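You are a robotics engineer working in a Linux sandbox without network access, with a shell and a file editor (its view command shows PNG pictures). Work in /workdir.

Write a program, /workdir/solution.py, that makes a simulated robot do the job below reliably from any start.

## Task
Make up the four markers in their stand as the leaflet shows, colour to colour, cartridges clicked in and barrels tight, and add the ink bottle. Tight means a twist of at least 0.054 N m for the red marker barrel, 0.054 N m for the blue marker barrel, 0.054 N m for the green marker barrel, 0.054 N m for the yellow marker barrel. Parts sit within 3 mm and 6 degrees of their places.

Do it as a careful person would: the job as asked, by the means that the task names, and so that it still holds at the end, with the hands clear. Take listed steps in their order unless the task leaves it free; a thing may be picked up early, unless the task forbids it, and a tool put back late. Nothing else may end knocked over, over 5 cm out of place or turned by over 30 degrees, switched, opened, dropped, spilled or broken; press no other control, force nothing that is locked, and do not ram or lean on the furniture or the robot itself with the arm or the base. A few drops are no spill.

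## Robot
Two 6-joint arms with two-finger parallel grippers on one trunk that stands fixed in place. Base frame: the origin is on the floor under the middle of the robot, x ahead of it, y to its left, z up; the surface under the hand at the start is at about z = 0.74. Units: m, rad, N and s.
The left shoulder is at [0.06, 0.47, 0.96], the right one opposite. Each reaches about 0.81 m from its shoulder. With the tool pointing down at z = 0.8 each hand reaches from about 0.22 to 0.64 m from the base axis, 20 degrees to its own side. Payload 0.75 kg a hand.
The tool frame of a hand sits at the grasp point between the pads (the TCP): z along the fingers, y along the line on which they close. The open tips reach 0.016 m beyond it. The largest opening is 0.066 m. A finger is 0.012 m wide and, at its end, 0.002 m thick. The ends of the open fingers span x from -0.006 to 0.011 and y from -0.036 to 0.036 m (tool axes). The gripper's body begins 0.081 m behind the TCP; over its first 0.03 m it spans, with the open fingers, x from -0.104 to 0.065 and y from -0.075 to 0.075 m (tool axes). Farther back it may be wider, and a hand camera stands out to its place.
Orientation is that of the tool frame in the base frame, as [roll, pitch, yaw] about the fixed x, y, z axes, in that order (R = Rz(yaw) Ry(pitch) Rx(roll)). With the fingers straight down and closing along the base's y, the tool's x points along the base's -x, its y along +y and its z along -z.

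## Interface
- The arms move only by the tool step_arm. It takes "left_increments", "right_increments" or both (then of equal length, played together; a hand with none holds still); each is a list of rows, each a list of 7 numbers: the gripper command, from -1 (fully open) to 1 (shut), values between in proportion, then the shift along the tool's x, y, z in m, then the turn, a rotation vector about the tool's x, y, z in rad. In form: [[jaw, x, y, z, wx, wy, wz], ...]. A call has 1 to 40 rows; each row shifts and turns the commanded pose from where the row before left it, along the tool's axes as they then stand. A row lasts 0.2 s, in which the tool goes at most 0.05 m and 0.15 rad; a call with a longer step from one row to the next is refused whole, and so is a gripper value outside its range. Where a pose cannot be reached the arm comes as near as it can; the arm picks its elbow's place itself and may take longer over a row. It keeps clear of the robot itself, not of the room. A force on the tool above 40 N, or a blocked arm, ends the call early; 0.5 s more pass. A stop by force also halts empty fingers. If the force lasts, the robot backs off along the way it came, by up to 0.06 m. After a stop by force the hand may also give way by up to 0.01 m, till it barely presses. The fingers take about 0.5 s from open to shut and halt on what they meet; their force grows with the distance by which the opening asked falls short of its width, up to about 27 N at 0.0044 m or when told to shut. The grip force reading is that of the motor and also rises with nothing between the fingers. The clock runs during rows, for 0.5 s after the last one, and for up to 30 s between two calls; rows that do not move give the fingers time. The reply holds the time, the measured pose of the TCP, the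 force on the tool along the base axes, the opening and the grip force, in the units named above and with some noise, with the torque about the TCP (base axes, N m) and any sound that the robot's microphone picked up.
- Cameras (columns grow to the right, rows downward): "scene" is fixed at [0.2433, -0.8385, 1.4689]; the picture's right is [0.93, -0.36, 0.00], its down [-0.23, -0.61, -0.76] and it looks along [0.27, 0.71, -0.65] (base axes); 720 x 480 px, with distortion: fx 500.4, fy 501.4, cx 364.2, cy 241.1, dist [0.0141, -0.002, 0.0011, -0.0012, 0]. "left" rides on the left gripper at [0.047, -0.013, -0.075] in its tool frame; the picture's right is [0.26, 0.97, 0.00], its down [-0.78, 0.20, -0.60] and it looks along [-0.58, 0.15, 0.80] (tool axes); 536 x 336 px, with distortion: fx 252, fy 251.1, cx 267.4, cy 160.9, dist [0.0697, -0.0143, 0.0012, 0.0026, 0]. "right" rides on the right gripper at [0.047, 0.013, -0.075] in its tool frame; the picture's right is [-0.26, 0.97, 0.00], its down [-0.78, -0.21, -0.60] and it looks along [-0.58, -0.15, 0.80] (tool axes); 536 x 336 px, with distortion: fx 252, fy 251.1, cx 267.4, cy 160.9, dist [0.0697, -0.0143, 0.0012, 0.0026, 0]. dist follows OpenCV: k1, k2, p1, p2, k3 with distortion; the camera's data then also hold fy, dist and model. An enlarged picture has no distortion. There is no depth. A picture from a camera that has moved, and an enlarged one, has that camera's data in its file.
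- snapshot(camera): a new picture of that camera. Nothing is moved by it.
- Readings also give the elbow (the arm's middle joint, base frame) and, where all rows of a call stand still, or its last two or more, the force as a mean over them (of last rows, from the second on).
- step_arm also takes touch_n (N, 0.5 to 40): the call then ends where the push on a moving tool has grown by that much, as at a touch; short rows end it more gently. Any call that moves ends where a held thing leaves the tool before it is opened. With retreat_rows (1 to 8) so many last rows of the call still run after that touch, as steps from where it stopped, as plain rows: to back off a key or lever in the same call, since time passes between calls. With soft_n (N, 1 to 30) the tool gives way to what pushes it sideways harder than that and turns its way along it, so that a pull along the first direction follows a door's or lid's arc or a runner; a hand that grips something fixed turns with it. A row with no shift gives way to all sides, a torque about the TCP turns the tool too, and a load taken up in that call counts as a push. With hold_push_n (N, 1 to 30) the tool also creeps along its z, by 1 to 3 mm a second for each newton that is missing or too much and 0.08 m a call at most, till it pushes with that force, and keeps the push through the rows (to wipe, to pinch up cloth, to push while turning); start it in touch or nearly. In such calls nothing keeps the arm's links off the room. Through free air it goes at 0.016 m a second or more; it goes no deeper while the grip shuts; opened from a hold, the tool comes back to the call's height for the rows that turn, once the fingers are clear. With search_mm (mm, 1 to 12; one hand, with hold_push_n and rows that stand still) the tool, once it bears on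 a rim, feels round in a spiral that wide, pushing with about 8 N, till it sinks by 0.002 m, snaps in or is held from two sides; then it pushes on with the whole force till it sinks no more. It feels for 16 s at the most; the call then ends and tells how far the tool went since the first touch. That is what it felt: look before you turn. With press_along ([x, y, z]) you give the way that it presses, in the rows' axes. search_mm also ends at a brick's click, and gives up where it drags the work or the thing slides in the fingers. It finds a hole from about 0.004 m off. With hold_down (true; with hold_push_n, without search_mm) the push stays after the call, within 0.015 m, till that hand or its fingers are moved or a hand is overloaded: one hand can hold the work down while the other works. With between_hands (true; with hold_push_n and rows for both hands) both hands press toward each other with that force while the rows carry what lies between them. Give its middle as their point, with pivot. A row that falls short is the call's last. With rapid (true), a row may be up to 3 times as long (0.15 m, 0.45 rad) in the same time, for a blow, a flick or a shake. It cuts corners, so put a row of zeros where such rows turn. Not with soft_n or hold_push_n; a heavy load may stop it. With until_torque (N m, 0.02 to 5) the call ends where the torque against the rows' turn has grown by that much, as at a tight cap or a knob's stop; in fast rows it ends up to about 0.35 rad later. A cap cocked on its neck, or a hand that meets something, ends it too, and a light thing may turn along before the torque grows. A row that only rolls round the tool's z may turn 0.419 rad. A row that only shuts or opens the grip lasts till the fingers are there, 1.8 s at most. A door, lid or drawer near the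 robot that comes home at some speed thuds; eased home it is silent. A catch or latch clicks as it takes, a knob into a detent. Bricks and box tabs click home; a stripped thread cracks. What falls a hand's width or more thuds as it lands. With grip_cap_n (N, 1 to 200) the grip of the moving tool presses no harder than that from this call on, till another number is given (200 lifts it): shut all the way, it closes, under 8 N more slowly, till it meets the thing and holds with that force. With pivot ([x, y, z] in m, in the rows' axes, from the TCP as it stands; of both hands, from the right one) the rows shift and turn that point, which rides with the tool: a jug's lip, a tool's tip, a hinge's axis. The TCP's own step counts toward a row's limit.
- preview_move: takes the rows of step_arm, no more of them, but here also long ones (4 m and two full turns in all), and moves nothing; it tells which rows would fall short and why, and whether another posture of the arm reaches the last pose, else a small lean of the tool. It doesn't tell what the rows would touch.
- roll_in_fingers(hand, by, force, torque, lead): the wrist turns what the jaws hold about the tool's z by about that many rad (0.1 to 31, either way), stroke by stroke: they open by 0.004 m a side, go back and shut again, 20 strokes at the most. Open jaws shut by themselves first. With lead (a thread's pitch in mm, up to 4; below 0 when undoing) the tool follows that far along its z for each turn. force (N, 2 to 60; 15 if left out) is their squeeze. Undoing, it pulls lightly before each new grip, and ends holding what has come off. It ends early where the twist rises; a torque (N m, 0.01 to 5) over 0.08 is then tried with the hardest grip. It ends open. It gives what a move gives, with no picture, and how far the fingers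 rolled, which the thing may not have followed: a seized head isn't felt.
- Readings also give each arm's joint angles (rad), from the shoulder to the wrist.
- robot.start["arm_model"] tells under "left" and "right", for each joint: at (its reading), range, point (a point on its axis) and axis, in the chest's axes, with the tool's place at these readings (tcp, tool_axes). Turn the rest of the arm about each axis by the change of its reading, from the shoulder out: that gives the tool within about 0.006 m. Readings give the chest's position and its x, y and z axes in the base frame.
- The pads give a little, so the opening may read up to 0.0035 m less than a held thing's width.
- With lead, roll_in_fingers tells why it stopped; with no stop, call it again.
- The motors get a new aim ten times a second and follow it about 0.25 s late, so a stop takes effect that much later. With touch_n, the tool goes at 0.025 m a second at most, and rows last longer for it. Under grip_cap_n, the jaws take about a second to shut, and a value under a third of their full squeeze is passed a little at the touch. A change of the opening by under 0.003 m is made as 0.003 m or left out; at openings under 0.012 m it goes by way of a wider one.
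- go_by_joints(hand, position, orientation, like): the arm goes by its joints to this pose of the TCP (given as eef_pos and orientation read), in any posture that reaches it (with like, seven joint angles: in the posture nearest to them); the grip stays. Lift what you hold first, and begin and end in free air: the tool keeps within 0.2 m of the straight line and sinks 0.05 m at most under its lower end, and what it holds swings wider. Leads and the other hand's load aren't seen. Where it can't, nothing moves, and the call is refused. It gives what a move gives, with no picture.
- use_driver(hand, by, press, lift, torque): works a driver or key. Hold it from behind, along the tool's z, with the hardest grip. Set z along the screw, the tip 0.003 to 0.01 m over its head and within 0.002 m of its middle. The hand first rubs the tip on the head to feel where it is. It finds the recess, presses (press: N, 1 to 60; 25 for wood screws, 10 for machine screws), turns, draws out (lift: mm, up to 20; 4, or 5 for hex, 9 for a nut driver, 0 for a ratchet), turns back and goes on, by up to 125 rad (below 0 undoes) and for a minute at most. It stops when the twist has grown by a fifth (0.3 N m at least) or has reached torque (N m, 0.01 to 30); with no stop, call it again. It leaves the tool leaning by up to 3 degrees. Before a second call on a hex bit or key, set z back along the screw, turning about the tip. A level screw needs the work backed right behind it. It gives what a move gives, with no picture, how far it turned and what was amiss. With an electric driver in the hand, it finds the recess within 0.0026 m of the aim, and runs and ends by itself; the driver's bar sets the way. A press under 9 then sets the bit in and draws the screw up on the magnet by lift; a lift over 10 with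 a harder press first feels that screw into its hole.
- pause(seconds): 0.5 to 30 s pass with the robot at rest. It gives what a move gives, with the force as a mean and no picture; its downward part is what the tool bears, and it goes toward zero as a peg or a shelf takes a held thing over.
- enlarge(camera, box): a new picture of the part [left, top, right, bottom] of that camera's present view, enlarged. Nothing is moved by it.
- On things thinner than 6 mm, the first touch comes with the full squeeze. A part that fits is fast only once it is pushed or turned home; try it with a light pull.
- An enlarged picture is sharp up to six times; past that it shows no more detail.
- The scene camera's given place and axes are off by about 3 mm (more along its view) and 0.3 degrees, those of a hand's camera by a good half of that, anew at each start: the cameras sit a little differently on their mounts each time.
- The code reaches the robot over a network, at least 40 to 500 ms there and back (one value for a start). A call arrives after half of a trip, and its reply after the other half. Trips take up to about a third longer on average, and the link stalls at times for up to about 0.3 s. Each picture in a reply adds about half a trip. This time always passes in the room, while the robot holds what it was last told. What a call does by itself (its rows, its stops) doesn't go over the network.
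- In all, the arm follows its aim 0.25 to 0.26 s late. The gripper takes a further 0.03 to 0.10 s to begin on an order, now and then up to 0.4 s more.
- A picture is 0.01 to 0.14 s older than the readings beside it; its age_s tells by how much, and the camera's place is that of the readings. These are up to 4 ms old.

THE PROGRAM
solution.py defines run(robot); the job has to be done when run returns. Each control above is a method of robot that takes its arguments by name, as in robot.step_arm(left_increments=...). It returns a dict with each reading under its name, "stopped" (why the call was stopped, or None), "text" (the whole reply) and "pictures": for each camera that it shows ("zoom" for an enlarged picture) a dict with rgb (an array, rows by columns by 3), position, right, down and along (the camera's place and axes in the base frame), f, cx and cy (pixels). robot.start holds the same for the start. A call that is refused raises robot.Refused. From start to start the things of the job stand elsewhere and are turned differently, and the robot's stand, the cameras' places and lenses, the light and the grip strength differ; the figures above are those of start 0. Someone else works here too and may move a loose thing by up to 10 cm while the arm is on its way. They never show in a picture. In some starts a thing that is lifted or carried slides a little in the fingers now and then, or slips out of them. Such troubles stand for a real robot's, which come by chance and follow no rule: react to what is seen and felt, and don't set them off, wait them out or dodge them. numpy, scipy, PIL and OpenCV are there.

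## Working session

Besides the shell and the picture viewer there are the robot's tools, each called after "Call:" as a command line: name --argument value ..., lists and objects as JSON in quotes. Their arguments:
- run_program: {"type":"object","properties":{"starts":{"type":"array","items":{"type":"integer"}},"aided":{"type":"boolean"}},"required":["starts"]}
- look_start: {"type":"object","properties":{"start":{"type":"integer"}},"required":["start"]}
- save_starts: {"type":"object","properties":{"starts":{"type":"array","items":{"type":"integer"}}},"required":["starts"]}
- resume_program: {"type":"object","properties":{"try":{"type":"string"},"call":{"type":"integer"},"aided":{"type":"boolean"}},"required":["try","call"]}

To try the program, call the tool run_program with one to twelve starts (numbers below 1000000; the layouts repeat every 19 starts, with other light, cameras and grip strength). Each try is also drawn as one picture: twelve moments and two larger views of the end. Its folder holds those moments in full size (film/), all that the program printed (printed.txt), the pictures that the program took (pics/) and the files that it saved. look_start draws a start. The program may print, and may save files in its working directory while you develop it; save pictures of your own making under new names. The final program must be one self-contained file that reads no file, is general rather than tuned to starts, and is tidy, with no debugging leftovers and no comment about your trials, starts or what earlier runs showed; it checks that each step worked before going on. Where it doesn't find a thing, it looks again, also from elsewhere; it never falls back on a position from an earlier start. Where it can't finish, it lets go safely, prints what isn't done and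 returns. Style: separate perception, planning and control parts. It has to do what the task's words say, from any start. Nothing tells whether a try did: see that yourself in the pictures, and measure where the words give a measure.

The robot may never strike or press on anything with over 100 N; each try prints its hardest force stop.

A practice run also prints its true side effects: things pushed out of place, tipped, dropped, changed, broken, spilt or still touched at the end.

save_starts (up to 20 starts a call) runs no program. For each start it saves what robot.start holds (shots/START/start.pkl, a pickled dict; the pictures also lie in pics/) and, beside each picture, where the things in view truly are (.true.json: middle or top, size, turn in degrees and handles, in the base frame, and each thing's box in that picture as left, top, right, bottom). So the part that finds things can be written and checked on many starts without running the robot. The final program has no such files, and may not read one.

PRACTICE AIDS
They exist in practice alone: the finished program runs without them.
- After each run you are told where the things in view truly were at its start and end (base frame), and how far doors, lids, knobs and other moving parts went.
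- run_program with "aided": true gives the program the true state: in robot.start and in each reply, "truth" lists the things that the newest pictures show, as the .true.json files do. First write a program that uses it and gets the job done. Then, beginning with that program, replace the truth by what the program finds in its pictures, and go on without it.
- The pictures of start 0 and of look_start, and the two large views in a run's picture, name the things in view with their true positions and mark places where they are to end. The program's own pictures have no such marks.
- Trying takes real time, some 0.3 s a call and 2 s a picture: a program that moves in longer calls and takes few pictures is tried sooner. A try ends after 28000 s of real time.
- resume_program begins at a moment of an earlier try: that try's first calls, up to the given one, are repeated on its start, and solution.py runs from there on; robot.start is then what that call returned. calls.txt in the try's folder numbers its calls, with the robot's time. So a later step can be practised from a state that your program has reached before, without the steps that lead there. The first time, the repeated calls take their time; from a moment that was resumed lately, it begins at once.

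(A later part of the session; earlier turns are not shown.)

```bash
cd /workdir && cat src/f_plan.py
```

```text
# ======================================================================
# Planning: the scene, and what the hand would touch in it
# ======================================================================


BODY_FRONT, BODY_TOP = 0.19, 0.855   # the robot's own trunk, with the margin that the arms keep from it
SEAT_HEIGHT = {NIB: -0.030, CARTRIDGE: 0.012, BARREL: 0.012, BOTTLE: -0.012}   # of each part's foot, over the stand's top


def frustum(z0, x0, y0, z1, x1, y1, spacing):
    """Points all over a block with a rectangle at each end; lengths in mm, the result in m."""
    counts = [int(size / spacing) + 2 for size in (np.ptp([*x0, *x1]), np.ptp([*y0, *y1]), abs(z1 - z0))]
    u, v, w = (grid.ravel() for grid in np.meshgrid(*(np.linspace(0, 1, count) for count in counts)))
    ends = [np.column_stack([x[0] + u * (x[1] - x[0]), y[0] + v * (y[1] - y[0]), np.full(len(u), z)])
            for x, y, z in ((x0, y0, z0), (x1, y1, z1))]
    return (ends[0] + w[:, None] * (ends[1] - ends[0]))[(u * (1 - u) * v * (1 - v) * w * (1 - w)) == 0] / 1000


def block(x, y, z, spacing=11):
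    return frustum(z[0], x, y, z[1], x, y, spacing)


def finger_points(fineness):
    return np.vstack([frustum(17.4, (-1.7, 8), (0, 2), 0, (-8, 11.6), (0, 9.5), 5 / fineness),
                      frustum(0, (-8, 11.6), (0, 9.5), -25, (-19, 18), (2, 21), 8 / fineness),
                      frustum(-25, (-24, 24), (3, 24), -68, (-30, 32), (6, 31), 11 / fineness)])


FINGER, FINE_FINGER = finger_points(1), finger_points(3)
HAND_BODY = np.vstack([block((-38, 35), (-81, 81), (-65, -100)), block((35, 69), (-32, 32), (-62, -92)),
                       block((-113, -60), (-28, 28), (-86, -137)), block((-60, 15), (-30, 30), (-100, -130), 15),
                       block((-40, 40), (-40, 40), (-130, -240), 20)])


def hand_points(opening, finger=FINGER):
    finger = finger + EY * opening / 2
    return np.vstack([finger, finger * [1, -1, 1], HAND_BODY])


def box_distance(points, half):
    beyond = np.abs(points) - half
    return np.linalg.norm(np.maximum(beyond, 0), axis=-1) + np.minimum(beyond.max(-1), 0)


class Part:
    """A part and its pose, which is None while the part is in a hand or its whereabouts are unknown."""

    def __init__(self, shape, colour=None, T=None):
        self.shape, self.colour, self.T = shape, colour, T
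        self.name = f"{colour} {shape.kind}" if colour else shape.kind
        self.in_stand = self.clicked = self.done = False
        self.last_seen, self.setbacks = None, 0
        self.misses = []   # orientations of the tool in which it didn't go into its seat

    def lose(self):
        self.last_seen, self.T, self.in_stand, self.done = self.middle, None, False, False

    @property
    def middle(self):
        return apply(self.T, EZ * self.shape.length / 2)

    @property
    def upright(self):
        return self.T[2, 2] > 0.8

    def distance(self, points):
        local = apply(inv(self.T), points)
        low, high, radius = self.shape.cylinders.T
        out = np.hypot(local[:, 0], local[:, 1])[:, None] - radius
        beyond = np.maximum(low - local[:, 2:], local[:, 2:] - high)
        return float(np.min(np.hypot(np.maximum(out, 0), np.maximum(beyond, 0)) + np.minimum(np.maximum(out, beyond), 0)))


class Scene:
    """What is known of the things on the table."""

    def __init__(self):
        self.stand = None
        self.parts = {(shape, colour): Part(shape, colour) for shape in (NIB, CARTRIDGE, BARREL) for colour in COLOURS}
        self.parts[BOTTLE, None] = Part(BOTTLE)
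        self.collars, self.boards, self.failed_strokes = [], {}, []
        self.trail = []   # where the stand has been on its way to the present goal
        self.front, self.back = 0.3, 0.62
        self.unseen = 0.84   # the height up to which things that haven't been found yet may stand
        self.level = 0.0   # how much higher than their nominal heights the floors appeared at the last close look

    def things(self):
        return [part for part in [*self.parts.values(), *self.collars] if part.T is not None]

    def alike(self, part):
        """The other parts of the same colour whose places are known."""
        return [other for other in self.parts.values()
                if other.colour == part.colour and other is not part and other.T is not None]

    def in_work_area(self, point):
        return self.front - 0.1 < point[0] < self.back - 0.02 and abs(point[1]) < 0.9

    def on_board(self, point):
        return self.floor(point) == BOARD_TOP

    def add_collars(self, poses):
        for T in poses:
            if all(norm(T[:3, 3] - old.T[:3, 3]) > 0.018 for old in self.collars):
                self.collars.append(Part(COLLAR, None, T))

    def rest(self, part, T, close=False):
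        """Take a loose part to be at a pose, set down flat if it nearly is. A close look tells the floor's level."""
        part.T, part.in_stand = T, False
        axis = EZ if part.upright else unit(T[:3, 2] * [1, 1, 0])
        under = part.shape.length / 2 if part.upright else part.shape.radius
        afloat = part.middle[2] - under - self.floor(part.middle)
        if angle_between(axis, T[:3, 2]) < 0.09 and abs(afloat) < 0.006:
            if close:
                self.level = float(np.clip(afloat, -0.003, 0.003))
            middle = part.middle + EZ * (self.level - afloat)
            part.T = pose(turn_between(T[:3, 2], axis) @ T[:3, :3], middle - axis * part.shape.length / 2)

    def put_stand(self, T):
        """Take the stand, with all that is in it, to be at a new pose."""
        T = stand_pose(place_of(T))
        for part in self.things():
            if part.in_stand:
                part.T = T @ inv(self.stand) @ part.T
        self.stand = T

    def put_board(self, side, T):
        """Take a board, with all that is on it, to be at a new pose."""
        T = stand_pose(place_of(T)) @ shift(z=BOARD_TOP - STAND_TOP)
        if side in self.boards:
            move, back = T @ inv(self.boards[side]), inv(self.boards[side])
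            for part in [*self.parts.values(), *self.collars]:
                where = part.last_seen if part.T is None else part.middle
                if where is not None and np.all(np.abs(apply(back, where)[:2]) < BOARD_HALF):
                    part.T, part.last_seen = None if part.T is None else move @ part.T, apply(move, where)
        self.boards[side] = T

    @staticmethod
    def socket(part):
        """Where along the stand a part belongs."""
        return RECESS_X if part.shape is BOTTLE else SOCKET_X[part.colour]

    def seat(self, part):
        """A part's pose once it is in place."""
        return self.stand @ shift(self.socket(part), 0.0, SEAT_HEIGHT[part.shape])

    def misplacement(self, part, T):
        """How far a part at a pose is over its seat, beside it and aslant."""
        middle = EZ * part.shape.length / 2
        offset = apply(inv(self.seat(part)) @ T, middle) - middle
        return np.array([offset[2], norm(offset[:2]), angle_between(T[:3, 2], EZ)])

    def put_in(self, part):
        part.T, part.in_stand = self.seat(part), True

    def filled(self):
        return [part.colour or "bottle" for part in self.things() if part.in_stand]

    def floor(self, points):
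        """Height of the table, or of the board or the stand on it, under points."""
        points = np.asarray(points, float)
        height = np.full(points.shape[:-1], TABLE_Z)
        tops = [(board, BOARD_HALF, BOARD_TOP) for board in self.boards.values()] + [(self.stand, STAND_HALF, STAND_TOP)]
        for T, half, top in tops:
            height[np.all(np.abs(apply(inv(T), points)[..., :2]) < half, axis=-1)] = top
        return height

    def clearance(self, points, ignore=(), enough=0.03):
        """Least distance of points from the scene, up to `enough`; `ignore` may hold parts, "stand" and "floor"."""
        least = min(enough, np.min(self.back + 0.25 * (points[:, 2] - TABLE_Z) - points[:, 0]))
        points = points[points[:, 2] < 0.885 + enough]
        if not len(points):
            return least
        least = min(least, np.min(np.maximum(points[:, 0] - BODY_FRONT, points[:, 2] - BODY_TOP)),
                    points[:, 2].min() - self.unseen)
        if "floor" not in ignore:
            least = min(least, np.min(points[:, 2] - self.floor(points)) - self.level)
        if "stand" not in ignore:
            local = apply(inv(self.stand), points) + EZ * STAND_HEIGHT / 2
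            least = min(least, box_distance(local, (*STAND_HALF, STAND_HEIGHT / 2)).min())
        for part in self.things():
            if part not in ignore:
                near = np.abs(points - part.middle).max(1) < part.shape.length / 2 + part.shape.radius + max(least, 0)
                if near.any():
                    least = min(least, part.distance(points[near]) + (0.0 if part.upright else 0.002))
        return least


def grasp_pose(lean, height, pad=PAD):
    """A part's pose in the tool frame when pinched at a height; at a positive lean its foot is on the camera's side."""
    up = np.array([-math.sin(lean), 0.0, -math.cos(lean)])
    return pose(np.column_stack([EY, np.cross(up, EY), up]), pad - up * height)


def arm_points(kin, q, points):
    """Points over an arm's forearm and its hand."""
    elbow, wrist = kin.chain(q)[:2]
    forearm = np.linspace(elbow, wrist, 12)[:, None] + 0.035 * np.vstack([np.eye(3), -np.eye(3)])
    return np.vstack([forearm.reshape(-1, 3), apply(kin.forward(q), points)])


def route(kin, scene, start, goal, points, others, margin=0.012):
    """Joint stations that take the hand through free air, clear of the `others` points too, or None."""
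    others = cKDTree(others)

    def gap(q):
        cloud = arm_points(kin, q, points)
        return min(scene.clearance(cloud), others.query(cloud, distance_upper_bound=0.06)[0].min() - 0.02)

    def free(a, b, growth=0.004):
        count = int(np.max(np.abs(b - a) * [30, 30, 25, 8, 12, 8])) + 2
        gain = growth * np.arange(count)   # from where it starts or ends close to something, the gap has to widen
        needed = np.minimum(margin, np.minimum(gap(a) + gain, gap(b) + gain[::-1]))
        return all(gap(a + (b - a) * k / (count - 1)) > needed[k] - 0.003 for k in range(count))

    def lifted(q, height):
        over = kin.inverse(raised(kin.forward(q), height))
        return over if over is not None else q - np.array([0, height / 0.5, 0, 0, 0, 0])

    if free(start, goal):
        return [goal]
    for growth, height in itertools.product((0.004, 0.0), (0.04, 0.08, 0.13, 0.2)):
        first, last = lifted(start, height), lifted(goal, height)
        if free(start, first, growth) and free(last, goal):
            for tuck in (0.0, 0.25, 0.5):
                middle = (first + last) / 2 - np.array([0, tuck, -0.5 * tuck, 0, 0, 0])
                if free(first, middle) and free(middle, last):
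                    return [first, middle, last, goal]
    return None


def merit(kin, scene, poses, points, ignore=()):
    """How good a run of tool poses is for the arm's joints and for clearance (up to 2), or None if it won't do."""
    leeway, gap = 0.25, 0.008
    joints = [kin.inverse(T, 0.04) for T in poses]
    if any(q is None for q in joints) or np.ptp(joints, axis=0).max() > 0.9:
        return None
    for T, q in zip(poses, joints):
        leeway, gap = min(leeway, kin.leeway(q)), scene.clearance(apply(T, points), ignore, gap)
        if gap < 0.0012:
            return None
    return math.sqrt(leeway / 0.25) + math.sqrt(gap / 0.008)


class Pick:
    """A way to pinch a part: the arm, the tool's pose, the part's width there and the opening to come in with."""

    def __init__(self, merit, kin, tool, width, opening):
        self.merit, self.kin, self.tool, self.width, self.opening = merit, kin, tool, width, opening
        self.leave = None   # where the part is to be put down again, if it is only being moved


def best_pick(options):
    return max(options, key=lambda pick: pick.merit, default=None)


def best_of(ways):
    return max(ways, key=lambda way: way[0], default=None)


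def try_pick(kin, scene, part, tool, width, cost=0.0, ignore=()):
    """The pick near a tool pose with the widest opening that there is room for, if there is any."""
    if tool[2, 2] > -0.5 or kin.inverse(tool, 0.04) is None:
        return None
    ignore = [part, *ignore] + (["stand"] if not part.upright and scene.floor(part.middle) == STAND_TOP else [])
    for slack in (0.016, 0.011, 0.007):
        opening = min(width + slack, FULL_OPENING)
        tips = apply(tool, [[x, side * opening / 2, TIP_Z] for side in (-1, 1) for x in TIP_X])
        lift = max(0.0, np.max(scene.floor(tips) + scene.level + 0.0025 - tips[:, 2]))
        if not part.upright and tips[:, 2].reshape(2, 2).min(1).mean() + lift > apply(tool, PAD)[2] - 0.0018:
            continue
        T = raised(tool, lift)
        poses = [T, backed(T, 0.02), backed(T, 0.05), raised(T, GRIPS[part.shape][3])]
        value = merit(kin, scene, poses, hand_points(opening), ignore)
        if value is not None:
            return Pick(value + 40 * slack - cost, kin, T, width, opening)
    return None


def picks(kin, scene, part, lean, height, cost=0.0, skew=0.0):
    """The ways to pinch a part across its axis at a height, the fingers leaning to it by an angle.

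    With a skew they come askew to a lying part, which then swivels as they shut.
    """
    low, high, radii = part.shape.cylinders.T
    width = 2 * radii[(high > height - 0.0065) & (part.upright | (low < height + 0.0065))].max()
    if not part.upright:
        level = math.atan2(-part.T[2, 0], part.T[2, 1])
        turns = [(level + flip + tilt, 3 * abs(tilt)) for flip in (0.0, math.pi) for tilt in (0.0, -0.15, 0.15, -0.3, 0.3)]
    elif part.shape is NIB:
        turns = [(turn, 0.0) for turn in np.arange(6) * math.pi / 3 + math.pi / 6]
    else:
        turns = [(turn, 0.0) for turn in np.arange(24) * math.pi / 12]
    pinch = apply(part.T, EZ * height)
    T = pose(rot(EZ * skew), pinch) @ pose(p=-pinch) @ part.T
    width = (width + 0.014 * abs(math.sin(skew))) / math.cos(skew)
    options = (try_pick(kin, scene, part, turned(T, turn) @ inv(grasp_pose(math.radians(lean), height)), width,
                        cost + extra) for turn, extra in turns)
    return [pick for pick in options if pick]


def lengthwise_picks(kin, scene, part, cost):
    """The ways to pinch a short lying part by its two ends."""
    if part.upright or part.shape.length > FULL_OPENING - 0.01:
        return []
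    options = []
    for sign, tilt in itertools.product((1, -1), (0.0, -0.3, 0.3)):
        y = sign * part.T[:3, 2]
        z = rot(y * tilt) @ unit(y * y[2] - EZ)
        tool = pose(np.column_stack([np.cross(y, z), y, z]), part.middle) @ pose(p=-PAD)
        options.append(try_pick(kin, scene, part, tool, part.shape.length, cost + abs(tilt)))
    return [pick for pick in options if pick]


def wedging_picks(kin, scene, part):
    """The ways to pinch a part that lies along a board's edge: one finger comes down on its flank and rolls it off."""
    if part.upright:
        return []
    across, width, options = unit(np.cross(part.T[:3, 2], EZ)), 2 * part.shape.radius, []
    for way, sign, tilt in itertools.product((across, -across), (1, -1), (0.0, -0.3, 0.3, -0.6, 0.6)):
        if scene.floor(part.middle - way * (width / 2 + 0.012)) == BOARD_TOP > scene.floor(part.middle):
            pinch = apply(part.T, EZ * 0.6 * part.shape.length) + way * 0.0105
            tool = pose(pointing(heading(sign * part.T[:3, 2]), tilt), pinch) @ pose(p=-PAD)
            options.append(try_pick(kin, scene, part, tool, width, abs(tilt), ["floor"]))
    return [pick for pick in options if pick]


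def placements(kin, scene, part, grasp, target, turns, lift):
    """The ways (merit, tool pose) to put a held part at a target, turned about its axis by any of the given angles."""
    points = hand_points(2 * part.shape.radius + 0.009)
    for turn in turns:
        tool = turned(target, turn) @ inv(grasp)
        value = merit(kin, scene, [tool, backed(tool, 0.03), raised(tool, lift)], points, [part])
        if value is not None:
            yield value, tool


def in_sight(view, points):
    """Share of some points that a picture shows clear of its borders and of the fingers."""
    pixels = view.pixels(points)
    ahead = apply(inv(view.frame), points)[:, 2] > 0.02
    return float(np.mean(ahead & view.inside(pixels, 8) & (view.sample(pixels, view.hidden) < 0.5)))


def facing(mount, target, azimuth, elevation, distance, spin=0.0, row=-0.22):
    """The tool pose whose camera looks down at a target, which then shows a little above the picture's middle."""
    ray = mount[:3, :3] @ unit([0.0, row, 1.0])
    sight = flat(azimuth) * math.cos(elevation) - EZ * math.sin(elevation)
    R = pointing(azimuth, 0.0, spin)
    R = turn_between(R @ ray, sight) @ R
    return pose(R, target - distance * sight - R @ mount[:3, 3])


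def viewpoints(kin, mount, scene, target, distances, points, elevations=(0.8, 1.1, 1.4)):
    """Joint angles from which the hand's camera has a target in view, with the hand well clear of everything."""
    found = []
    for distance, elevation, azimuth, spin in itertools.product(
            distances, elevations, np.arange(12) * math.pi / 6, np.arange(4) * math.pi / 2):
        tool = facing(mount, target, azimuth, elevation, distance, spin)
        q = kin.inverse(tool, 0.15) if tool[2, 2] < -0.6 else None
        if q is not None and abs(q[3]) < 1.8 and abs(q[5]) < 2.6:
            cloud = apply(tool, points)
            if cloud[:, 2].min() > 0.85 and scene.clearance(cloud) > 0.025:
                found.append(q)
    return found


def effort(a, b):
    return norm((a - b) * [2.0, 2.0, 2.0, 1.0, 1.0, 0.7])


def varied_tour(options, start, count):
    """Some of the given joint angles, as unlike each other as may be, in a handy order."""
    chosen, tour = [min(options, key=lambda q: effort(q, start))], [start]
    while len(chosen) < count:
        chosen.append(max(options, key=lambda q: min(effort(q, other) for other in chosen)))
    while chosen:
        tour.append(chosen.pop(int(np.argmin([effort(q, tour[-1]) for q in chosen]))))
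    return tour[1:]


# Per kind of part: the height at which to pinch it, the leans of the fingers to it (degrees, the best first) when
# it stands and when it lies, and how far to lift it.
GRIPS = {NIB: (0.038, (30, 20, 40, 50, 10, 0), (48, 52, 44, 56, 60, 64), 0.04),
         CARTRIDGE: (0.053, (15, 20, 10, 25, 30, 0, 36, 42), (50, 54, 46, 58, 62), 0.035),
         BARREL: (0.070, (0, 10, 20, 30, 40), (50, 54, 46, 58, 62), 0.045),
         BOTTLE: (0.055, (0, 10, 20, 30, 40), (50, 54, 46, 58, 62), 0.04)}
OFFER_LEANS = (110, 120, 100, 130, 90)   # of fingers that take a lying part to hand it on, away from its top
OFFER_HEIGHT = {NIB: 0.023, CARTRIDGE: 0.030, BARREL: 0.038, BOTTLE: 0.022}
MEETING_HEIGHTS, MEETING_SLACK = (0.90, 0.945), 0.012
# Heights of a part over its seat: where it hovers, where it meets the rim that it has to clear, where it is past it.
HOVER = {NIB: 0.036, CARTRIDGE: 0.022, BARREL: 0.072, BOTTLE: 0.025}
RIM = {NIB: 0.012, CARTRIDGE: 0.009, BARREL: 0.062, BOTTLE: 0.012}
PAST_RIM = {NIB: 0.003, CARTRIDGE: 0.0023, BARREL: 0.054, BOTTLE: 0.0027}
RUN_UP = 0.006   # above the hovering height, for the joints to take up their play


def upright_reach(kin):
    """How far from its shoulder an arm can hold its hand upright over a barrel in the stand."""
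    height = STAND_TOP + SEAT_HEIGHT[BARREL] + GRIPS[BARREL][0] + 0.048
    under, way = kin.shoulder * [1, 1, 0] + EZ * height, flat(-0.8 * np.sign(kin.shoulder[1]))
    return max(reach for reach in np.arange(0.5, 0.62, 0.001)
               if kin.inverse(pose(pointing(0.0), under + way * reach) @ pose(p=-PAD), 0.04) is not None)


def best_seating(kin, scene, part, grasp):
    """The best way (merit, tool pose) to bring a part in a given grasp to its seat, or None."""
    turns = np.arange(6) * math.pi / 3 if part.shape is NIB else np.arange(24) * math.pi / 12
    short = 0.005 if part.shape is NIB else 0.0
    options = placements(kin, scene, part, grasp, raised(scene.seat(part), short), turns, HOVER[part.shape] + RUN_UP - short)
    return best_of((value - 0.6 * sum(norm(rotvec(R.T @ tool[:3, :3])) < 0.6 for R in part.misses), raised(tool, -short))
                   for value, tool in options)


def best_transfer(kin, scene, part, quick=False):
    """The best pick from which a part can go straight to its seat, or None."""
    height, standing, lying_down, _ = GRIPS[part.shape]
    leans, options = standing if part.upright else lying_down, []
    for rank, lean in enumerate(leans[:3] if quick else leans):
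        pick = best_pick(picks(kin, scene, part, lean, height, 0.06 * rank))
        seating = pick and best_seating(kin, scene, part, inv(pick.tool) @ part.T)
        if seating:
            pick.merit += seating[0] - 2
            options.append(pick)
    return best_pick(options)


def free_spots(scene, part, near):
    """Places on the boards and on the table next to them with room for a part, the nearest to a point first."""
    spots = []
    for board in scene.boards.values():
        for x, y in itertools.product(np.arange(-0.12, 0.13, 0.03), np.arange(-0.21, 0.22, 0.03)):
            spot = apply(board, [x, y, 0.0])
            around = spot + ring(8) * (part.shape.length / 2 + 0.008)
            floors = scene.floor(around)
            spot[2] = around[:, 2] = floors.max() + 0.01
            if np.ptp(floors) == 0 and floors[0] < STAND_TOP and around[:, 0].min() > scene.front + 0.01:
                if scene.clearance(np.vstack([around, spot]), [part, "floor"]) > 0.008:
                    spots.append(spot + EZ * (scene.level - 0.01))
    return sorted(spots, key=lambda spot: norm(spot - near))


def best_restaging(kin, scene, part, onward):
    """A pick that moves a part to where `onward()` finds a good way to take it, or None."""
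    height, standing, _, lift = GRIPS[part.shape]
    if part.upright:
        options = [pick for rank, lean in enumerate(standing) for pick in picks(kin, scene, part, lean, height, 0.06 * rank)]
    else:
        options = lengthwise_picks(kin, scene, part, 0.7)
        for skew in (0.0, 0.35, -0.35, 0.7, -0.7):
            for lean, share in itertools.product((90, 75, 105, 60, 120, 45, 135), (0.6, 0.75, 0.45, 0.87, 0.96)):
                cost = 0.004 * abs(lean - 90) + abs(share - 0.6)
                options += picks(kin, scene, part, lean, share * part.shape.length, cost, skew)
            if options:
                break
    pick = best_pick(options or wedging_picks(kin, scene, part))
    if pick is None:
        return None
    was, ways = part.T, []
    ground = pose(p=part.middle - EZ * (part.shape.length / 2 if part.upright else part.shape.radius))
    for rank, spot in enumerate(free_spots(scene, part, part.middle)[::2]):
        for turn in np.arange(-3, 5) * math.pi / 4:
            move = pose(rot(EZ * turn), spot) @ inv(ground)
            tool = move @ pick.tool
            down = merit(kin, scene, [tool, raised(tool, lift)], hand_points(pick.opening), [part, "floor"])
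            if down is not None:
                part.T = move @ was
                following = onward()
                part.T = was
                if following:
                    ways.append((down + following.merit - 0.03 * rank - 0.03 * abs(turn), move @ was))
        if len(ways) > 8:
            break
    if not ways:
        return None
    pick.leave = best_of(ways)[1]
    return pick


def meetings(shape, given):
    """The grasps (merit, grasp) in which a second hand can take a part by its top from a hand that holds it."""
    width = 2 * shape.radius
    other = cKDTree(apply(inv(given), hand_points(width + 0.004, FINE_FINGER)))
    points, found = np.vstack([hand_points(width), hand_points(width + MEETING_SLACK)]), []
    needed = np.where(points[:, 2] > -0.012, 0.0025, 0.012)
    turns = np.arange(6) * math.pi / 3 + math.pi / 6 if shape is NIB else np.arange(12) * math.pi / 6
    for lean, turn in itertools.product((0, 15, 30), turns):
        grasp = turned(grasp_pose(math.radians(lean), GRIPS[shape][0]), turn)
        room = min(np.min(other.query(apply(inv(grasp), points - EZ * back), distance_upper_bound=0.04)[0] / needed)
                   for back in (0.0, 0.015, 0.04))
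        if room > 1:
            found.append((0.5 * min(room, 2.5) - 0.02 * abs(lean - 15), grasp))
    return sorted(found, key=lambda way: -way[0])


def meeting_places(giver, taker, offset, height):
    """The places (ease, giver's tool pose) where the hands can come together, the giver's at an offset from the taker's."""
    azimuths = -np.sign(taker.shoulder[1]) * np.radians([60, 90, 120])
    for x, azimuth, tilt, spin in itertools.product((0.37, 0.43), azimuths, (0.4, 0.7, 1.0), np.arange(12) * math.pi / 6):
        taking = pose(pointing(azimuth, tilt, spin), [x, 0.0, height])
        hands = [(giver, taking @ offset), (taker, taking)]
        joints = [kin.inverse(T, 0.15) for kin, T in hands]
        if all(q is not None for q in joints) and all(kin.inverse(backed(T, 0.08), 0.1) is not None for kin, T in hands):
            yield sum(min(kin.leeway(q), 0.4) - 0.1 * abs(q[3]) for kin, q in zip((giver, taker), joints)), taking @ offset


def best_handover(giver, taker, scene, part, given):
    """The best way (merit, giver's tool pose, taker's grasp) to pass a held part on in the air, or None."""
    grasps, points = meetings(part.shape, given), hand_points(0.03)
    for height in MEETING_HEIGHTS:
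        ways = []
        for value, grasp in grasps:
            seating = best_seating(taker, scene, part, grasp)
            if seating:
                places = meeting_places(giver, taker, grasp @ inv(given), height)
                ways += [(value + seating[0] + ease, giving, grasp) for ease, giving in places]
            if len(ways) > 40:
                break
        for way in sorted(ways, key=lambda way: -way[0]):
            poses = [backed(T, back) for T in (way[1], way[1] @ given @ inv(way[2])) for back in (0.0, 0.04, 0.08)]
            if all(scene.clearance(apply(T, points)) > 0.025 for T in poses):
                return way
    return None


def best_offer(giver, taker, scene, part, quick=False):
    """The best pick of a lying part from which the other hand can take it over and seat it, or None."""
    options = [pick for rank, lean in enumerate(OFFER_LEANS[:1] if quick else OFFER_LEANS) for sign in (1, -1)
               for pick in picks(giver, scene, part, sign * lean, OFFER_HEIGHT[part.shape], 0.08 * rank)]
    for pick in sorted(options, key=lambda pick: -pick.merit)[:4]:
        if quick or best_handover(giver, taker, scene, part, inv(pick.tool) @ part.T):
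            return pick
    return None


def best_fetch(arms, scene, part, quick=False):
    """The best pick by one of the arms (left, right) from which a part gets to its seat, or None."""
    options = []
    for giver, taker in (arms, arms[::-1]):
        ways = [(best_transfer(giver, scene, part, quick), giver, 0.0 if part.upright else 1.5)]
        if not part.upright:
            ways.append((best_offer(giver, taker, scene, part, quick), taker, 0.0))
        for pick, seater, cost in ways:
            if pick:
                pick.merit -= cost + 0.5 * (seater is arms[0])
                options.append(pick)
    return best_pick(options)


def best_move(arms, scene, parts):
    """Which of some loose parts to take next and how: on to its seat if any can be, else to a better place."""
    options = [(part, best_fetch(arms, scene, part)) for part in parts]
    if not any(pick for _, pick in options):
        options = [(part, best_restaging(kin, scene, part, lambda: best_fetch(arms, scene, part, True)))
                   for part in parts for kin in arms]
    return max(((part, pick) for part, pick in options if pick), default=(None, None),
               key=lambda option: option[1].merit - option[0].setbacks)


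def best_laying(kin, scene, part, grasp):
    """The pose in which to leave a held part at a free spot so that it has the least way to fall, or None."""
    points, ways = hand_points(2 * part.shape.radius + 0.012), []
    hull = apply(grasp, part.shape.hull())
    for spot in free_spots(scene, part, kin.shoulder + 0.45 * EX)[:12]:
        for tilt, spin in itertools.product((0.0, 0.45, 0.9), np.arange(4) * math.pi / 2):
            R = pointing(heading(spot - kin.shoulder), tilt, spin)
            middle, under = R @ hull.mean(0), min((hull @ R[2]).min(), (points @ R[2]).min() - 0.004)
            tool = pose(R, spot - [middle[0], middle[1], under])
            value = merit(kin, scene, [tool, raised(tool, 0.04)], points, [part])
            if value is not None:
                ways.append((value - 100 * (middle[2] - under), tool @ grasp))
    return best_of(ways)[1] if ways else None
```

```bash
cd /workdir && cat src/g_control.py && cat exp/base3.py && cat exp/g1.py && cat exp/g4.py && cat tools/b.sh tools/l.sh tools/calls.py
```

```text
# ======================================================================
# Control: one arm, with its joints' friction and zero errors made up for
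# ======================================================================

STIFFNESS = np.array([43.0, 265.0, 227.0, 10.0, 37.0, 10.0])   # N m per rad
JOINT_STEP = np.array([0.07, 0.07, 0.09, 0.14, 0.14, 0.14])    # rad per row in free air
STEERING = np.array([0.0002] * 3 + [0.006] * 3)   # how exactly small shifts (m) and turns (rad) are to be made,
READINESS = np.array([0.02, 0.008, 0.008, 0.03, 0.03, 0.03])   # and how readily each joint is moved for them
STILL = [0.0] * 6


class Link:
    """The robot's controls, with the newest readings and the sounds heard kept at hand."""

    def __init__(self, robot):
        self.robot, self.state, self.heard, self.arms = robot, robot.start, "", []

    def call(self, control, **arguments):
        try:
            reply = getattr(self.robot, control)(**arguments)
        except self.robot.Refused as refusal:
            raise Trouble(f"{control} was refused ({refusal})") from refusal
        if "time_s" in reply:
            self.state = reply
        self.heard += str(reply.get("heard") or "")
        return reply


class Arm:
    """Moves one hand. All poses are true ones: the readings, corrected by the arm's calibration."""

    def __init__(self, link, name, kinematics):
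        self.link, self.name, self.kin = link, name, kinematics
        self.lens = View(link.state["pictures"][name])
        self.given_mount = inv(self.read_pose()) @ self.lens.frame
        self.mount = self.given_mount
        self.white = None
        self.jaw = -1.0
        self.sense, self.free_excess = np.ones(6), np.zeros(6)
        self.extra_lag = np.zeros((2, 6))   # beyond the usual friction, as learnt: moving backward, moving forward
        self.lose_aim()
        link.arms.append(self)

    # ---- readings

    def reading(self, key):
        return self.link.state[f"{self.name}_{key}"]

    def read_pose(self):
        return pose(Rotation.from_euler("xyz", self.reading("orientation")).as_matrix(), self.reading("eef_pos"))

    def read_joints(self, read=None):
        """The coarse joint readings, sharpened by the finer reading of the tool's pose."""
        q = np.array(self.reading("joint angles"), float)[[0, 1, 3, 4, 5, 6]]
        model, read = self.kin.nominal(q), self.read_pose() if read is None else read
        scale = np.array([1e4] * 3 + [2e3] * 3)
        gap = np.concatenate([read[:3, 3] - model[:3, 3], rotvec(read[:3, :3] @ model[:3, :3].T)]) * scale
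        J = self.kin.jacobian(q, true=False) * scale[:, None]
        return q + np.linalg.solve(J.T @ J + np.eye(6) * 1e6, J.T @ gap)

    @property
    def joints(self):
        return self.read_joints()

    @property
    def tool(self):
        return self.kin.forward(self.joints)

    @property
    def opening(self):
        return float(self.reading("gripper_width"))

    def blank_view(self, tool):
        """What the camera would take in with the tool at a pose."""
        view = copy.copy(self.lens)
        view.frame = tool @ self.mount
        view.hidden = finger_mask(view, tool, self.opening)
        return view

    def look(self, at=None, zoom=1.0):
        """A picture of the hand's camera, enlarged about the points `at` if they are given."""
        if at is None:
            picture = self.link.call("snapshot", camera=self.name)["pictures"][self.name]
        else:
            whole = self.blank_view(self.tool)
            pixels = whole.pixels(np.reshape(at, (-1, 3)))
            size = whole.size / np.clip(min(zoom, *(whole.size / (np.ptp(pixels, axis=0) + 1e-6))), 1.0, 6.0)
            corner = np.clip((pixels.min(0) + pixels.max(0) - size) / 2, 0, whole.size - size)
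            box = [int(value) for value in (*corner, *(corner + size))]
            picture = self.link.call("enlarge", camera=self.name, box=box)["pictures"]["zoom"]
        view = View(picture)
        view.joints = self.read_joints(view.frame @ inv(self.given_mount))
        self.corrected(view)
        view.hidden = finger_mask(view, view.tool, self.opening)
        view.white = white_of(view) if self.white is None else self.white
        return view

    def corrected(self, view):
        """Place a picture's camera by the arm's present calibration."""
        view.tool = self.kin.forward(view.joints)
        view.frame = view.tool @ self.mount
        return view

    # ---- joint motion

    def friction(self, q):
        """Middle and half width of the band by which each joint's aim leads its reading."""
        load, (backward, forward) = self.kin.shoulder_load(q), self.extra_lag
        middle = np.array([0, -1 - 2.7 * load, -7.5, 0, 0, 0]) / 1000 + (forward + backward) / 2
        half = np.array([2.0, 10 + 1.4 * abs(load), 7.5, 3.2, 4.0, 3.0]) / 1000 + (forward - backward) / 2
        return middle, np.maximum(half, 0.001)

    def learn_friction(self, moved):
        """Correct the friction of the joints that have just moved freely by the lag that they show."""
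        q = self.joints
        miss = self.aim - q - self.lead(q, self.sense)
        if self.aim_known and q[2] - self.kin.crank > 0.7 and np.abs(miss).max() < 0.025:
            self.extra_lag[(self.sense > 0).astype(int), np.arange(6)] += 0.2 * np.clip(miss, -0.008, 0.008) * moved

    def lead(self, q, sense):
        middle, half = self.friction(q)
        return middle + half * sense

    def excess(self):
        """By how much each joint lags behind its aim beyond what its friction explains."""
        middle, half = self.friction(self.joints)
        lag = self.aim - self.joints - middle
        return lag - np.clip(lag, -half, half)

    def astray(self):
        """Whether a hand in free air is so far from its aim that the robot must have another one."""
        miss = self.kin.jacobian(self.joints) @ self.excess()
        return norm(miss[:3]) > 0.012 or norm(miss[3:]) > 0.05

    def strained(self):
        """Whether the joints lag more than they last did in free air, as when the hand bears on something."""
        return bool(np.any(np.abs(self.excess() - self.free_excess) > [0.015, 0.009, 0.009, 0.025, 0.02, 0.03]))

    def send(self, aims, rest=1, **options):
        """Play joint aims as rows, then rest. Returns whether the rows ran to their end."""
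        rows, last, planned = [], self.kin.nominal(self.aim), self.aim
        for aim in aims:
            step = untwist(inv(last) @ self.kin.nominal(aim))
            change = np.abs(aim - planned)
            parts = int(max(norm(step[:3]) / 0.046, norm(step[3:]) / 0.142, change.max() / 0.142)) + 1
            for k in range(1, parts + 1):
                following = self.kin.nominal(planned + (aim - planned) * k / parts)
                rows.append(untwist(inv(last) @ following).tolist())
                last = following
            planned = aim
        rows = [[self.jaw] + row for row in rows + [STILL] * rest]
        for first in range(0, len(rows), 40):
            reply = self.link.call("step_arm", **{f"{self.name}_increments": rows[first:first + 40]}, **options)
            if reply["stopped"] or "out of reach" in reply["text"]:
                for arm in self.link.arms:
                    arm.lose_aim()
                return False
        self.aim = planned
        return True

    def lose_aim(self):
        """After a stop the commanded pose is only known to lie near the measured one."""
        self.aim, self.aim_known = self.read_joints(), False

    def reset_aim(self):
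        """In free air, set the commanded pose to a known one where the hand stands."""
        self.sense = np.zeros(6)
        aim = self.read_joints() + self.lead(self.joints, self.sense)
        T = self.kin.nominal(aim)
        self.link.call("go_by_joints", hand=self.name, position=T[:3, 3].tolist(), like=np.insert(aim, 2, 0).tolist(),
                       orientation=Rotation.from_matrix(T[:3, :3]).as_euler("xyz").tolist())
        self.aim, self.aim_known = aim, True

    def follow(self, path, rest=1, **options):
        """Run through joint angles, each joint's aim leading by its friction."""
        start, sense = self.joints, self.sense
        offset = self.aim - self.read_joints() - self.lead(start, sense)
        aims, anchor, run = [], start, np.zeros(6)
        for q in path:
            step = np.where(np.abs(q - anchor) > 0.0005, q - anchor, 0.0)
            run = np.where(step * sense < 0, 0.0, run) + np.abs(step)
            sense, anchor = np.where(step, np.sign(step), sense), anchor + step
            if self.aim_known:
                offset = offset * np.where((sense != self.sense) | (np.abs(q - start) > 0.03), 0.0, 1.0)
            aims.append(q + self.lead(q, sense) + offset)
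        self.sense = sense
        ran = self.send(aims, rest, **options)
        dbg("follow", self, run)
        self.learn_friction(run > 0.02)
        return ran

    def swing(self, *stations):
        """Go through free air by straight lines in the joints' angles."""
        if not self.aim_known or self.astray():
            self.reset_aim()
        path = [self.joints]
        for q in stations:
            here, count = path[-1], int(np.abs((q - path[-1]) / JOINT_STEP).max()) + 1
            path += [here + (q - here) * k / count for k in range(1, count + 1)]
        if not self.follow(path[1:]):
            raise Trouble(f"the {self.name} arm was stopped on its way")
        if self.astray():
            dbg("astray", self)
            self.reset_aim()
            self.follow([stations[-1]])

    def glide(self, goal, step=0.02, **options):
        """Move the tool along a straight line."""
        return self.follow(self.kin.line(self.tool, goal, step), **options)

    def gap_to(self, goal, point):
        """The shift of a point of the tool and the turn that would bring the tool to a pose."""
        T = self.tool
        return np.concatenate([apply(goal, point) - apply(T, point), rotvec(goal[:3, :3] @ T[:3, :3].T)])

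    def nudge(self, gap, point, tolerance):
        """Close a small gap with the joints that serve best. Returns the motion that this should give."""
        q = self.joints
        J = self.kin.jacobian(q, point)
        step = best_nudge(J / tolerance[:, None], gap / tolerance, self.sense, self.friction(q)[1])
        sense = np.where(step, np.sign(step), self.sense)
        self.send([self.aim + step + 0.8 * (self.lead(q, sense) - self.lead(q, self.sense))])
        self.sense = sense
        return J @ step

    def settle(self, goal, point, sideways=0.0008, vertical=0.003, turn=0.02, tries=3, free=True):
        """Nudge a point of the tool until it is within some tolerances of its goal. Returns the shift that is left.

        Unless the hand is known to be `free`, it gives up on feeling something in its way.
        """
        for attempt in range(tries + 1):
            gap = self.gap_to(goal, point)
            there = norm(gap[:2]) < sideways and abs(gap[2]) < vertical and norm(gap[3:]) < turn
            if free:
                self.free_excess = self.excess()
            if there or attempt == tries or self.strained():
                return gap[:3]
            self.nudge(gap, point, np.array([sideways, sideways, vertical, turn, turn, turn]))

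    def lower(self, goal, point, steer_above=0.0, firmness=0.006):
        """Let a point of the tool down in small steps, till it is at its goal or `firmness` short of its aim.

        Below a height over the goal it isn't steered any more, so that a hole can guide it. Returns whether it arrived.
        """
        owed, gap = 0.0, self.gap_to(goal, point)
        play = np.eye(6)[1] * max(0.0, (self.joints + self.lead(self.joints, 1.0) - self.aim)[1] - 0.004)
        for _ in range(30):
            height = -gap[2]
            if height < 0.0008 or owed > firmness:
                break
            motion = gap * [0.6, 0.6, 0.0, 0.3, 0.3, 0.3] * (height > steer_above)
            motion[2] = -min(0.0012 if norm(motion[:2]) > 0.0007 and owed < 0.004 else 0.0025, height + 0.0005)
            J = self.kin.jacobian(self.joints, point) / STEERING[:, None]
            step, play = np.linalg.solve(J.T @ J + np.diag(READINESS ** -2), J.T @ (motion / STEERING)) + play, 0.0
            self.sense = np.where(np.abs(step) > 0.0005, np.sign(step), self.sense)
            self.send([self.aim + step])
            gap = self.gap_to(goal, point)
            owed = max(0.0, owed - motion[2] - height - gap[2])
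            dbg("lower", self, goal, point)
        return -gap[2] < 0.0008

    def push(self, force, point, steps=4, rest=1):
        """Bear on what the tool touches at a point with a force, by aiming each joint beyond where it stands."""
        q = self.joints
        torque = self.kin.jacobian(q, point)[:3].T @ force
        self.sense = np.where(np.abs(torque) > 0.002 * STIFFNESS, np.sign(torque), 0.0)
        goal = q + self.lead(q, self.sense) + torque / STIFFNESS
        return self.send([self.aim + (goal - self.aim) * (k + 1) / steps for k in range(steps)], rest)

    def drag(self, goal, point, press):
        """Take a point of the tool along a straight line against a drag, learning on the way what force that takes."""
        force, last, path = -EZ * press, self.joints, self.kin.line(self.tool, goal, 0.01)
        for q in path + path[-1:]:
            self.sense = np.where(np.abs(q - last) > 0.0005, np.sign(q - last), self.sense)
            J = self.kin.jacobian(q, point)[:3]
            aim, last = q + self.lead(q, self.sense) + J.T @ force / STIFFNESS, q
            if not self.send([(self.aim + aim) / 2, aim], 0) or norm(force) > 22:
                break
            gap = apply(self.kin.forward(q), point) - apply(self.tool, point)
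            force[:2] += np.clip(0.6 * np.linalg.solve((J / STIFFNESS @ J.T)[:2, :2], gap[:2]), -4, 4)
        dbg("drag", self, goal);dbg("force", force)
        self.relax()
        self.aim_known = False

    def roll(self, angle, step, rest=1, **options):
        """Turn the last joint alone, clockwise as seen along the fingers. Returns whether it went all the way."""
        aim, count = self.aim + np.eye(6)[5] * self.kin.sense * angle, int(abs(angle) / step) + 1
        self.sense[5] = np.sign(self.kin.sense * angle)
        return self.send([self.aim + (aim - self.aim) * (k + 1) / count for k in range(count)], rest, **options)

    def twist_felt(self):
        """The torque that the last joint's motor gives, clockwise as seen along the fingers."""
        return -float(np.array(self.reading("ft_torque")) @ self.read_pose()[:3, 2])

    def relax(self, steps=3):
        """Take the strain out of the joints, leaving the hand where it is."""
        return self.push(np.zeros(3), PAD, steps)

    def grip(self, opening, rest=1, **options):
        self.jaw = float(np.clip(1 - 2 * opening / FULL_OPENING, -1, 1))
        return self.send([], rest, **options)


def best_nudge(J, gap, sense, band):
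    """The joint steps that close a gap best, given that each joint moved, and more so one reversed, lands unsurely."""
    best, lowest = np.zeros(6), math.inf
    for used in itertools.product((False, True), repeat=6):
        used = np.array(used)
        if used.any():
            step = np.zeros(6)
            step[used] = np.linalg.solve(J[:, used].T @ J[:, used] + np.eye(used.sum()) * 400, J[:, used].T @ gap)
            unsure = used * (0.0015 + 0.2 * band * (step * sense < 0))
            cost = np.sum((J @ step - gap) ** 2) + np.sum((J * unsure) ** 2)
            if cost < lowest:
                best, lowest = step, cost
    return best

import pickle,time,traceback
np.set_printoptions(precision=4,suppress=True,linewidth=220)
_Link=Link
class Link(_Link):
    def __init__(s,robot): super().__init__(robot);s.truth={};s.n=0;s.nv=0;s.note(robot.start);K_[0]=s
    def note(s,r):
        for t in (r.get('truth') or []): s.truth[t['name']]=t
    def call(s,n,**k):
        s.n+=1;r=super().call(n,**k);s.note(r)
        for key in r:
            if not (key in USUAL or key.split('_',1)[-1] in USUAL or 'allow a turn' in key or 'it has an f' in key or 'it sank' in str(r[key])): log('   !',s.n,key,str(r[key])[:300])
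        for line in r.get('text','').splitlines():
            if not line.startswith(('left_','right_','chest','left joints','right joints','picture','time_s','truth')) and line.split(':')[0] not in r and line.strip(): log('   ?',s.n,line[:300])
        return r
USUAL={'eef_pos','orientation','force','ft_torque','gripper_width','gripper_force','joint angles','elbow','time_s','stopped','text','pictures','truth','chest position','chest axes','mean force','taken','stops so far'}
K_=[None];QUIET={'lower'};LOG=[None]
def log(*a):
    if LOG[0] is None: LOG[0]=open('log.txt','w')
    print(*a,file=LOG[0],flush=True)
def mm(T): return (untwist(T)*[1000,1000,1000,57.3,57.3,57.3]).round(1)
def keep(k,tag,v,**x):
    w=copy.copy(v);w.rgb=w.rgb.astype(np.uint8);w.maps={};w.hidden=None if w.hidden is None else w.hidden.astype(np.uint8)
    k.nv+=1;pickle.dump((tag,w.__dict__,x),open(f'view_{k.nv:03d}_{tag}.pkl','wb'))
def tru(k,n): t=k.truth.get(n);return t and (t['centre'],t['yaw'],t['tilt'])
def true_pose(t,K):
    c=np.array(t['centre'])
    if t['tilt']>45:
        z=-flat(np.radians(t['yaw']+90));x=np.cross(EZ,z);return pose(np.column_stack([x,np.cross(z,x),z]),c-z*K.length/2)
    return pose(rot(EZ*np.radians(t['yaw'])),c-EZ*K.length/2)
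def rel(k,p):
    if p.name not in k.truth or 'marker stand' not in k.truth: return ''
    t=k.truth[p.name];s=k.truth['marker stand'];S=pose(rot(EZ*np.radians(s['yaw'])),np.array(s['centre'])+[0,0,.02])
    return ((apply(inv(S),t['centre'])-[SOCKET_X.get(p.colour,RECESS_X),0,p.shape.length/2+SEAT_HEIGHT[p.shape]])*1000).round(1).tolist(),round(wrap(t['yaw']-s['yaw'],60),1),t['tilt']
def said(text): return ' | '.join(l for l in text.splitlines() if not l.startswith(('left_','right_','chest','left joints','right joints','picture','time_s','truth')))[:500]
def save(job,tag):
    k=job.link;r,s=k.robot,k.state;k.robot=k.state=None
    ids={id(x):n for n,x in dict(NIB=NIB,CARTRIDGE=CARTRIDGE,BARREL=BARREL,BOTTLE=BOTTLE,COLLAR=COLLAR).items()}
    class P(pickle.Pickler):
        def persistent_id(s,o):
            if isinstance(o,type) and o.__name__ in globals() and globals()[o.__name__] is o: return o.__name__
            return ids.get(id(o))
    P(open(f'state_{tag}.pkl','wb')).dump(job);k.robot,k.state=r,s;log('SAVED',tag,'call',k.n,k.state['time_s'])
def restore(robot,f):
    class U(pickle.Unpickler):
        def persistent_load(s,n): return globals()[n]
    job=U(open(f,'rb')).load();k=K_[0]=job.link;k.robot=robot;k.state=robot.start
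    for p in job.scene.parts.values(): p.__dict__.setdefault('misses',[])
    job.scene.__dict__.setdefault('trail',[])
    for h in job.hands: h.arm.aim_known=False;h.__dict__.setdefault('fumbles',0);h.arm.__dict__.setdefault('extra_lag',np.zeros((2,6)))
    return job
JOB=[None]
def dbg(tag,a,b=None,c=None,part=None):
    k=K_[0];head=f'{k.n} {tag}'
    if tag in QUIET: return
    if tag=='follow':
        pickle.dump((k.n,a.name,a.joints,a.aim,a.sense,b,a.aim_known,a.kin.shoulder_load(a.joints),a.lead(a.joints,a.sense)),open('follow.pkl','ab'))
    elif isinstance(a,Arm):
        T=a.tool;log(' ',head,a.name[0],'' if b is None else (-a.gap_to(b,np.zeros(3) if c is None else c)[:3]*1000).round(1).tolist(),'lag',((a.aim-a.joints-a.friction(a.joints)[0])*1000).round().astype(int).tolist(),'w',a.opening)
    elif isinstance(a,View):
        keep(k,tag,a,T=b and b.T,kind=part and part.shape.kind,colour=part and part.colour,prior=c)
        if c is not None: log(' ',head,f'v{k.nv}',b and (mm(inv(c)@b.T).tolist(),round(b.support,2),b.count),(rel(k,part) if tag=='seat' else tru(k,part.name) or '') if part else (tru(k,'marker stand') or '', b and place_of(b.T)) if tag=='locate' else '')
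    elif tag=='stock':
        t=k.truth.get(a.name);log(' ',head,a.name,round(b,2),a.middle.round(3),'up' if a.upright else 'lying',t and ((a.middle-t['centre'])*1000).round())
    elif tag=='pick': log(head,a.name,'L' if b.kin.shoulder[1]>0 else 'R','merit',round(b.merit,2),'tilt',round(math.degrees(angle_between(b.tool[:3,2],-EZ))),'open',round(b.opening*1000),'RESTAGE' if b.leave is not None else '',k.state['time_s'])
    elif tag=='stroke':
        p=apply(inv(JOB[0].scene.stand),a.start);log(head,'L' if a.kin.shoulder[1]>0 else 'R',(('recess' if p[0]>0 else 'red') if a.in_hole else f'side {p.round(2)}'),(a.stations[1]-a.stations[0]).round(3),'lean',round(math.degrees(angle_between(a.R[:,2],-EZ))),'to',place_of(a.stand))
    elif tag=='done': log(head,a.name,rel(k,a),k.state['time_s'],'cpu',round(time.process_time()));save(JOB[0],a.name.replace(' ','_'))
    elif tag=='stage': pass
    elif tag=='trouble': log('TROUBLE',head,repr(a),[f'{f.name}' for f in traceback.extract_tb(a.__traceback__)][1:]);print('   at call',k.n)
    else: log(' ',head,a,b if b is not None else '')
def run(robot):
    job=JOB[0]=Job(robot)
    if any(job.attempt(job.prepare) for _ in range(3)):
        save(job,'survey');job.assemble()
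    job.finish()
    print('cpu',round(time.process_time()))
def run(robot):
    QUIET.clear()
    job=JOB[0]=restore(robot,'/workdir/runs/048_start30/state_red_marker_barrel.pkl');sc=job.scene
    job.return_stand()
    for _ in range(2):
        if job.due(BOTTLE): job.attempt(job.advance,job.due(BOTTLE))
#!/bin/bash
cd /workdir; cat src/[a-z]_*.py "$@" > solution.py
#!/bin/bash
# l.sh run from to : log lines with call numbers in a range
f=$(ls -d /workdir/runs/$1* | head -1)/log.txt
grep -v "it has an f\| said \|since the first touch\|SAVED" $f | awk -v a=${2:-0} -v b=${3:-99999} '{n=($1=="TROUBLE"||$1=="!"||$1=="?")?$2:$1; if(n>=a&&n<=b) print}' | sed 's/  */ /g; s/, /,/g' | cut -c1-${W:-170}
import sys
r,a,b=sys.argv[1],float(sys.argv[2]),float(sys.argv[3])
out=[];last=0
for l in open(f'/workdir/runs/{r}/calls.txt'):
    w=l.split();t=float(w[1])
    if a<=t<=b:
        k={'step_arm':'s','snapshot':'SNAP','enlarge':'ZOOM','go_by_joints':'GBJ'}.get(w[3],w[3])
        out.append(f'[{w[0]}@{t:.0f} {k}]' if k!='s' else f'{t-last:.1f}')
    last=t
print(' '.join(out))
```

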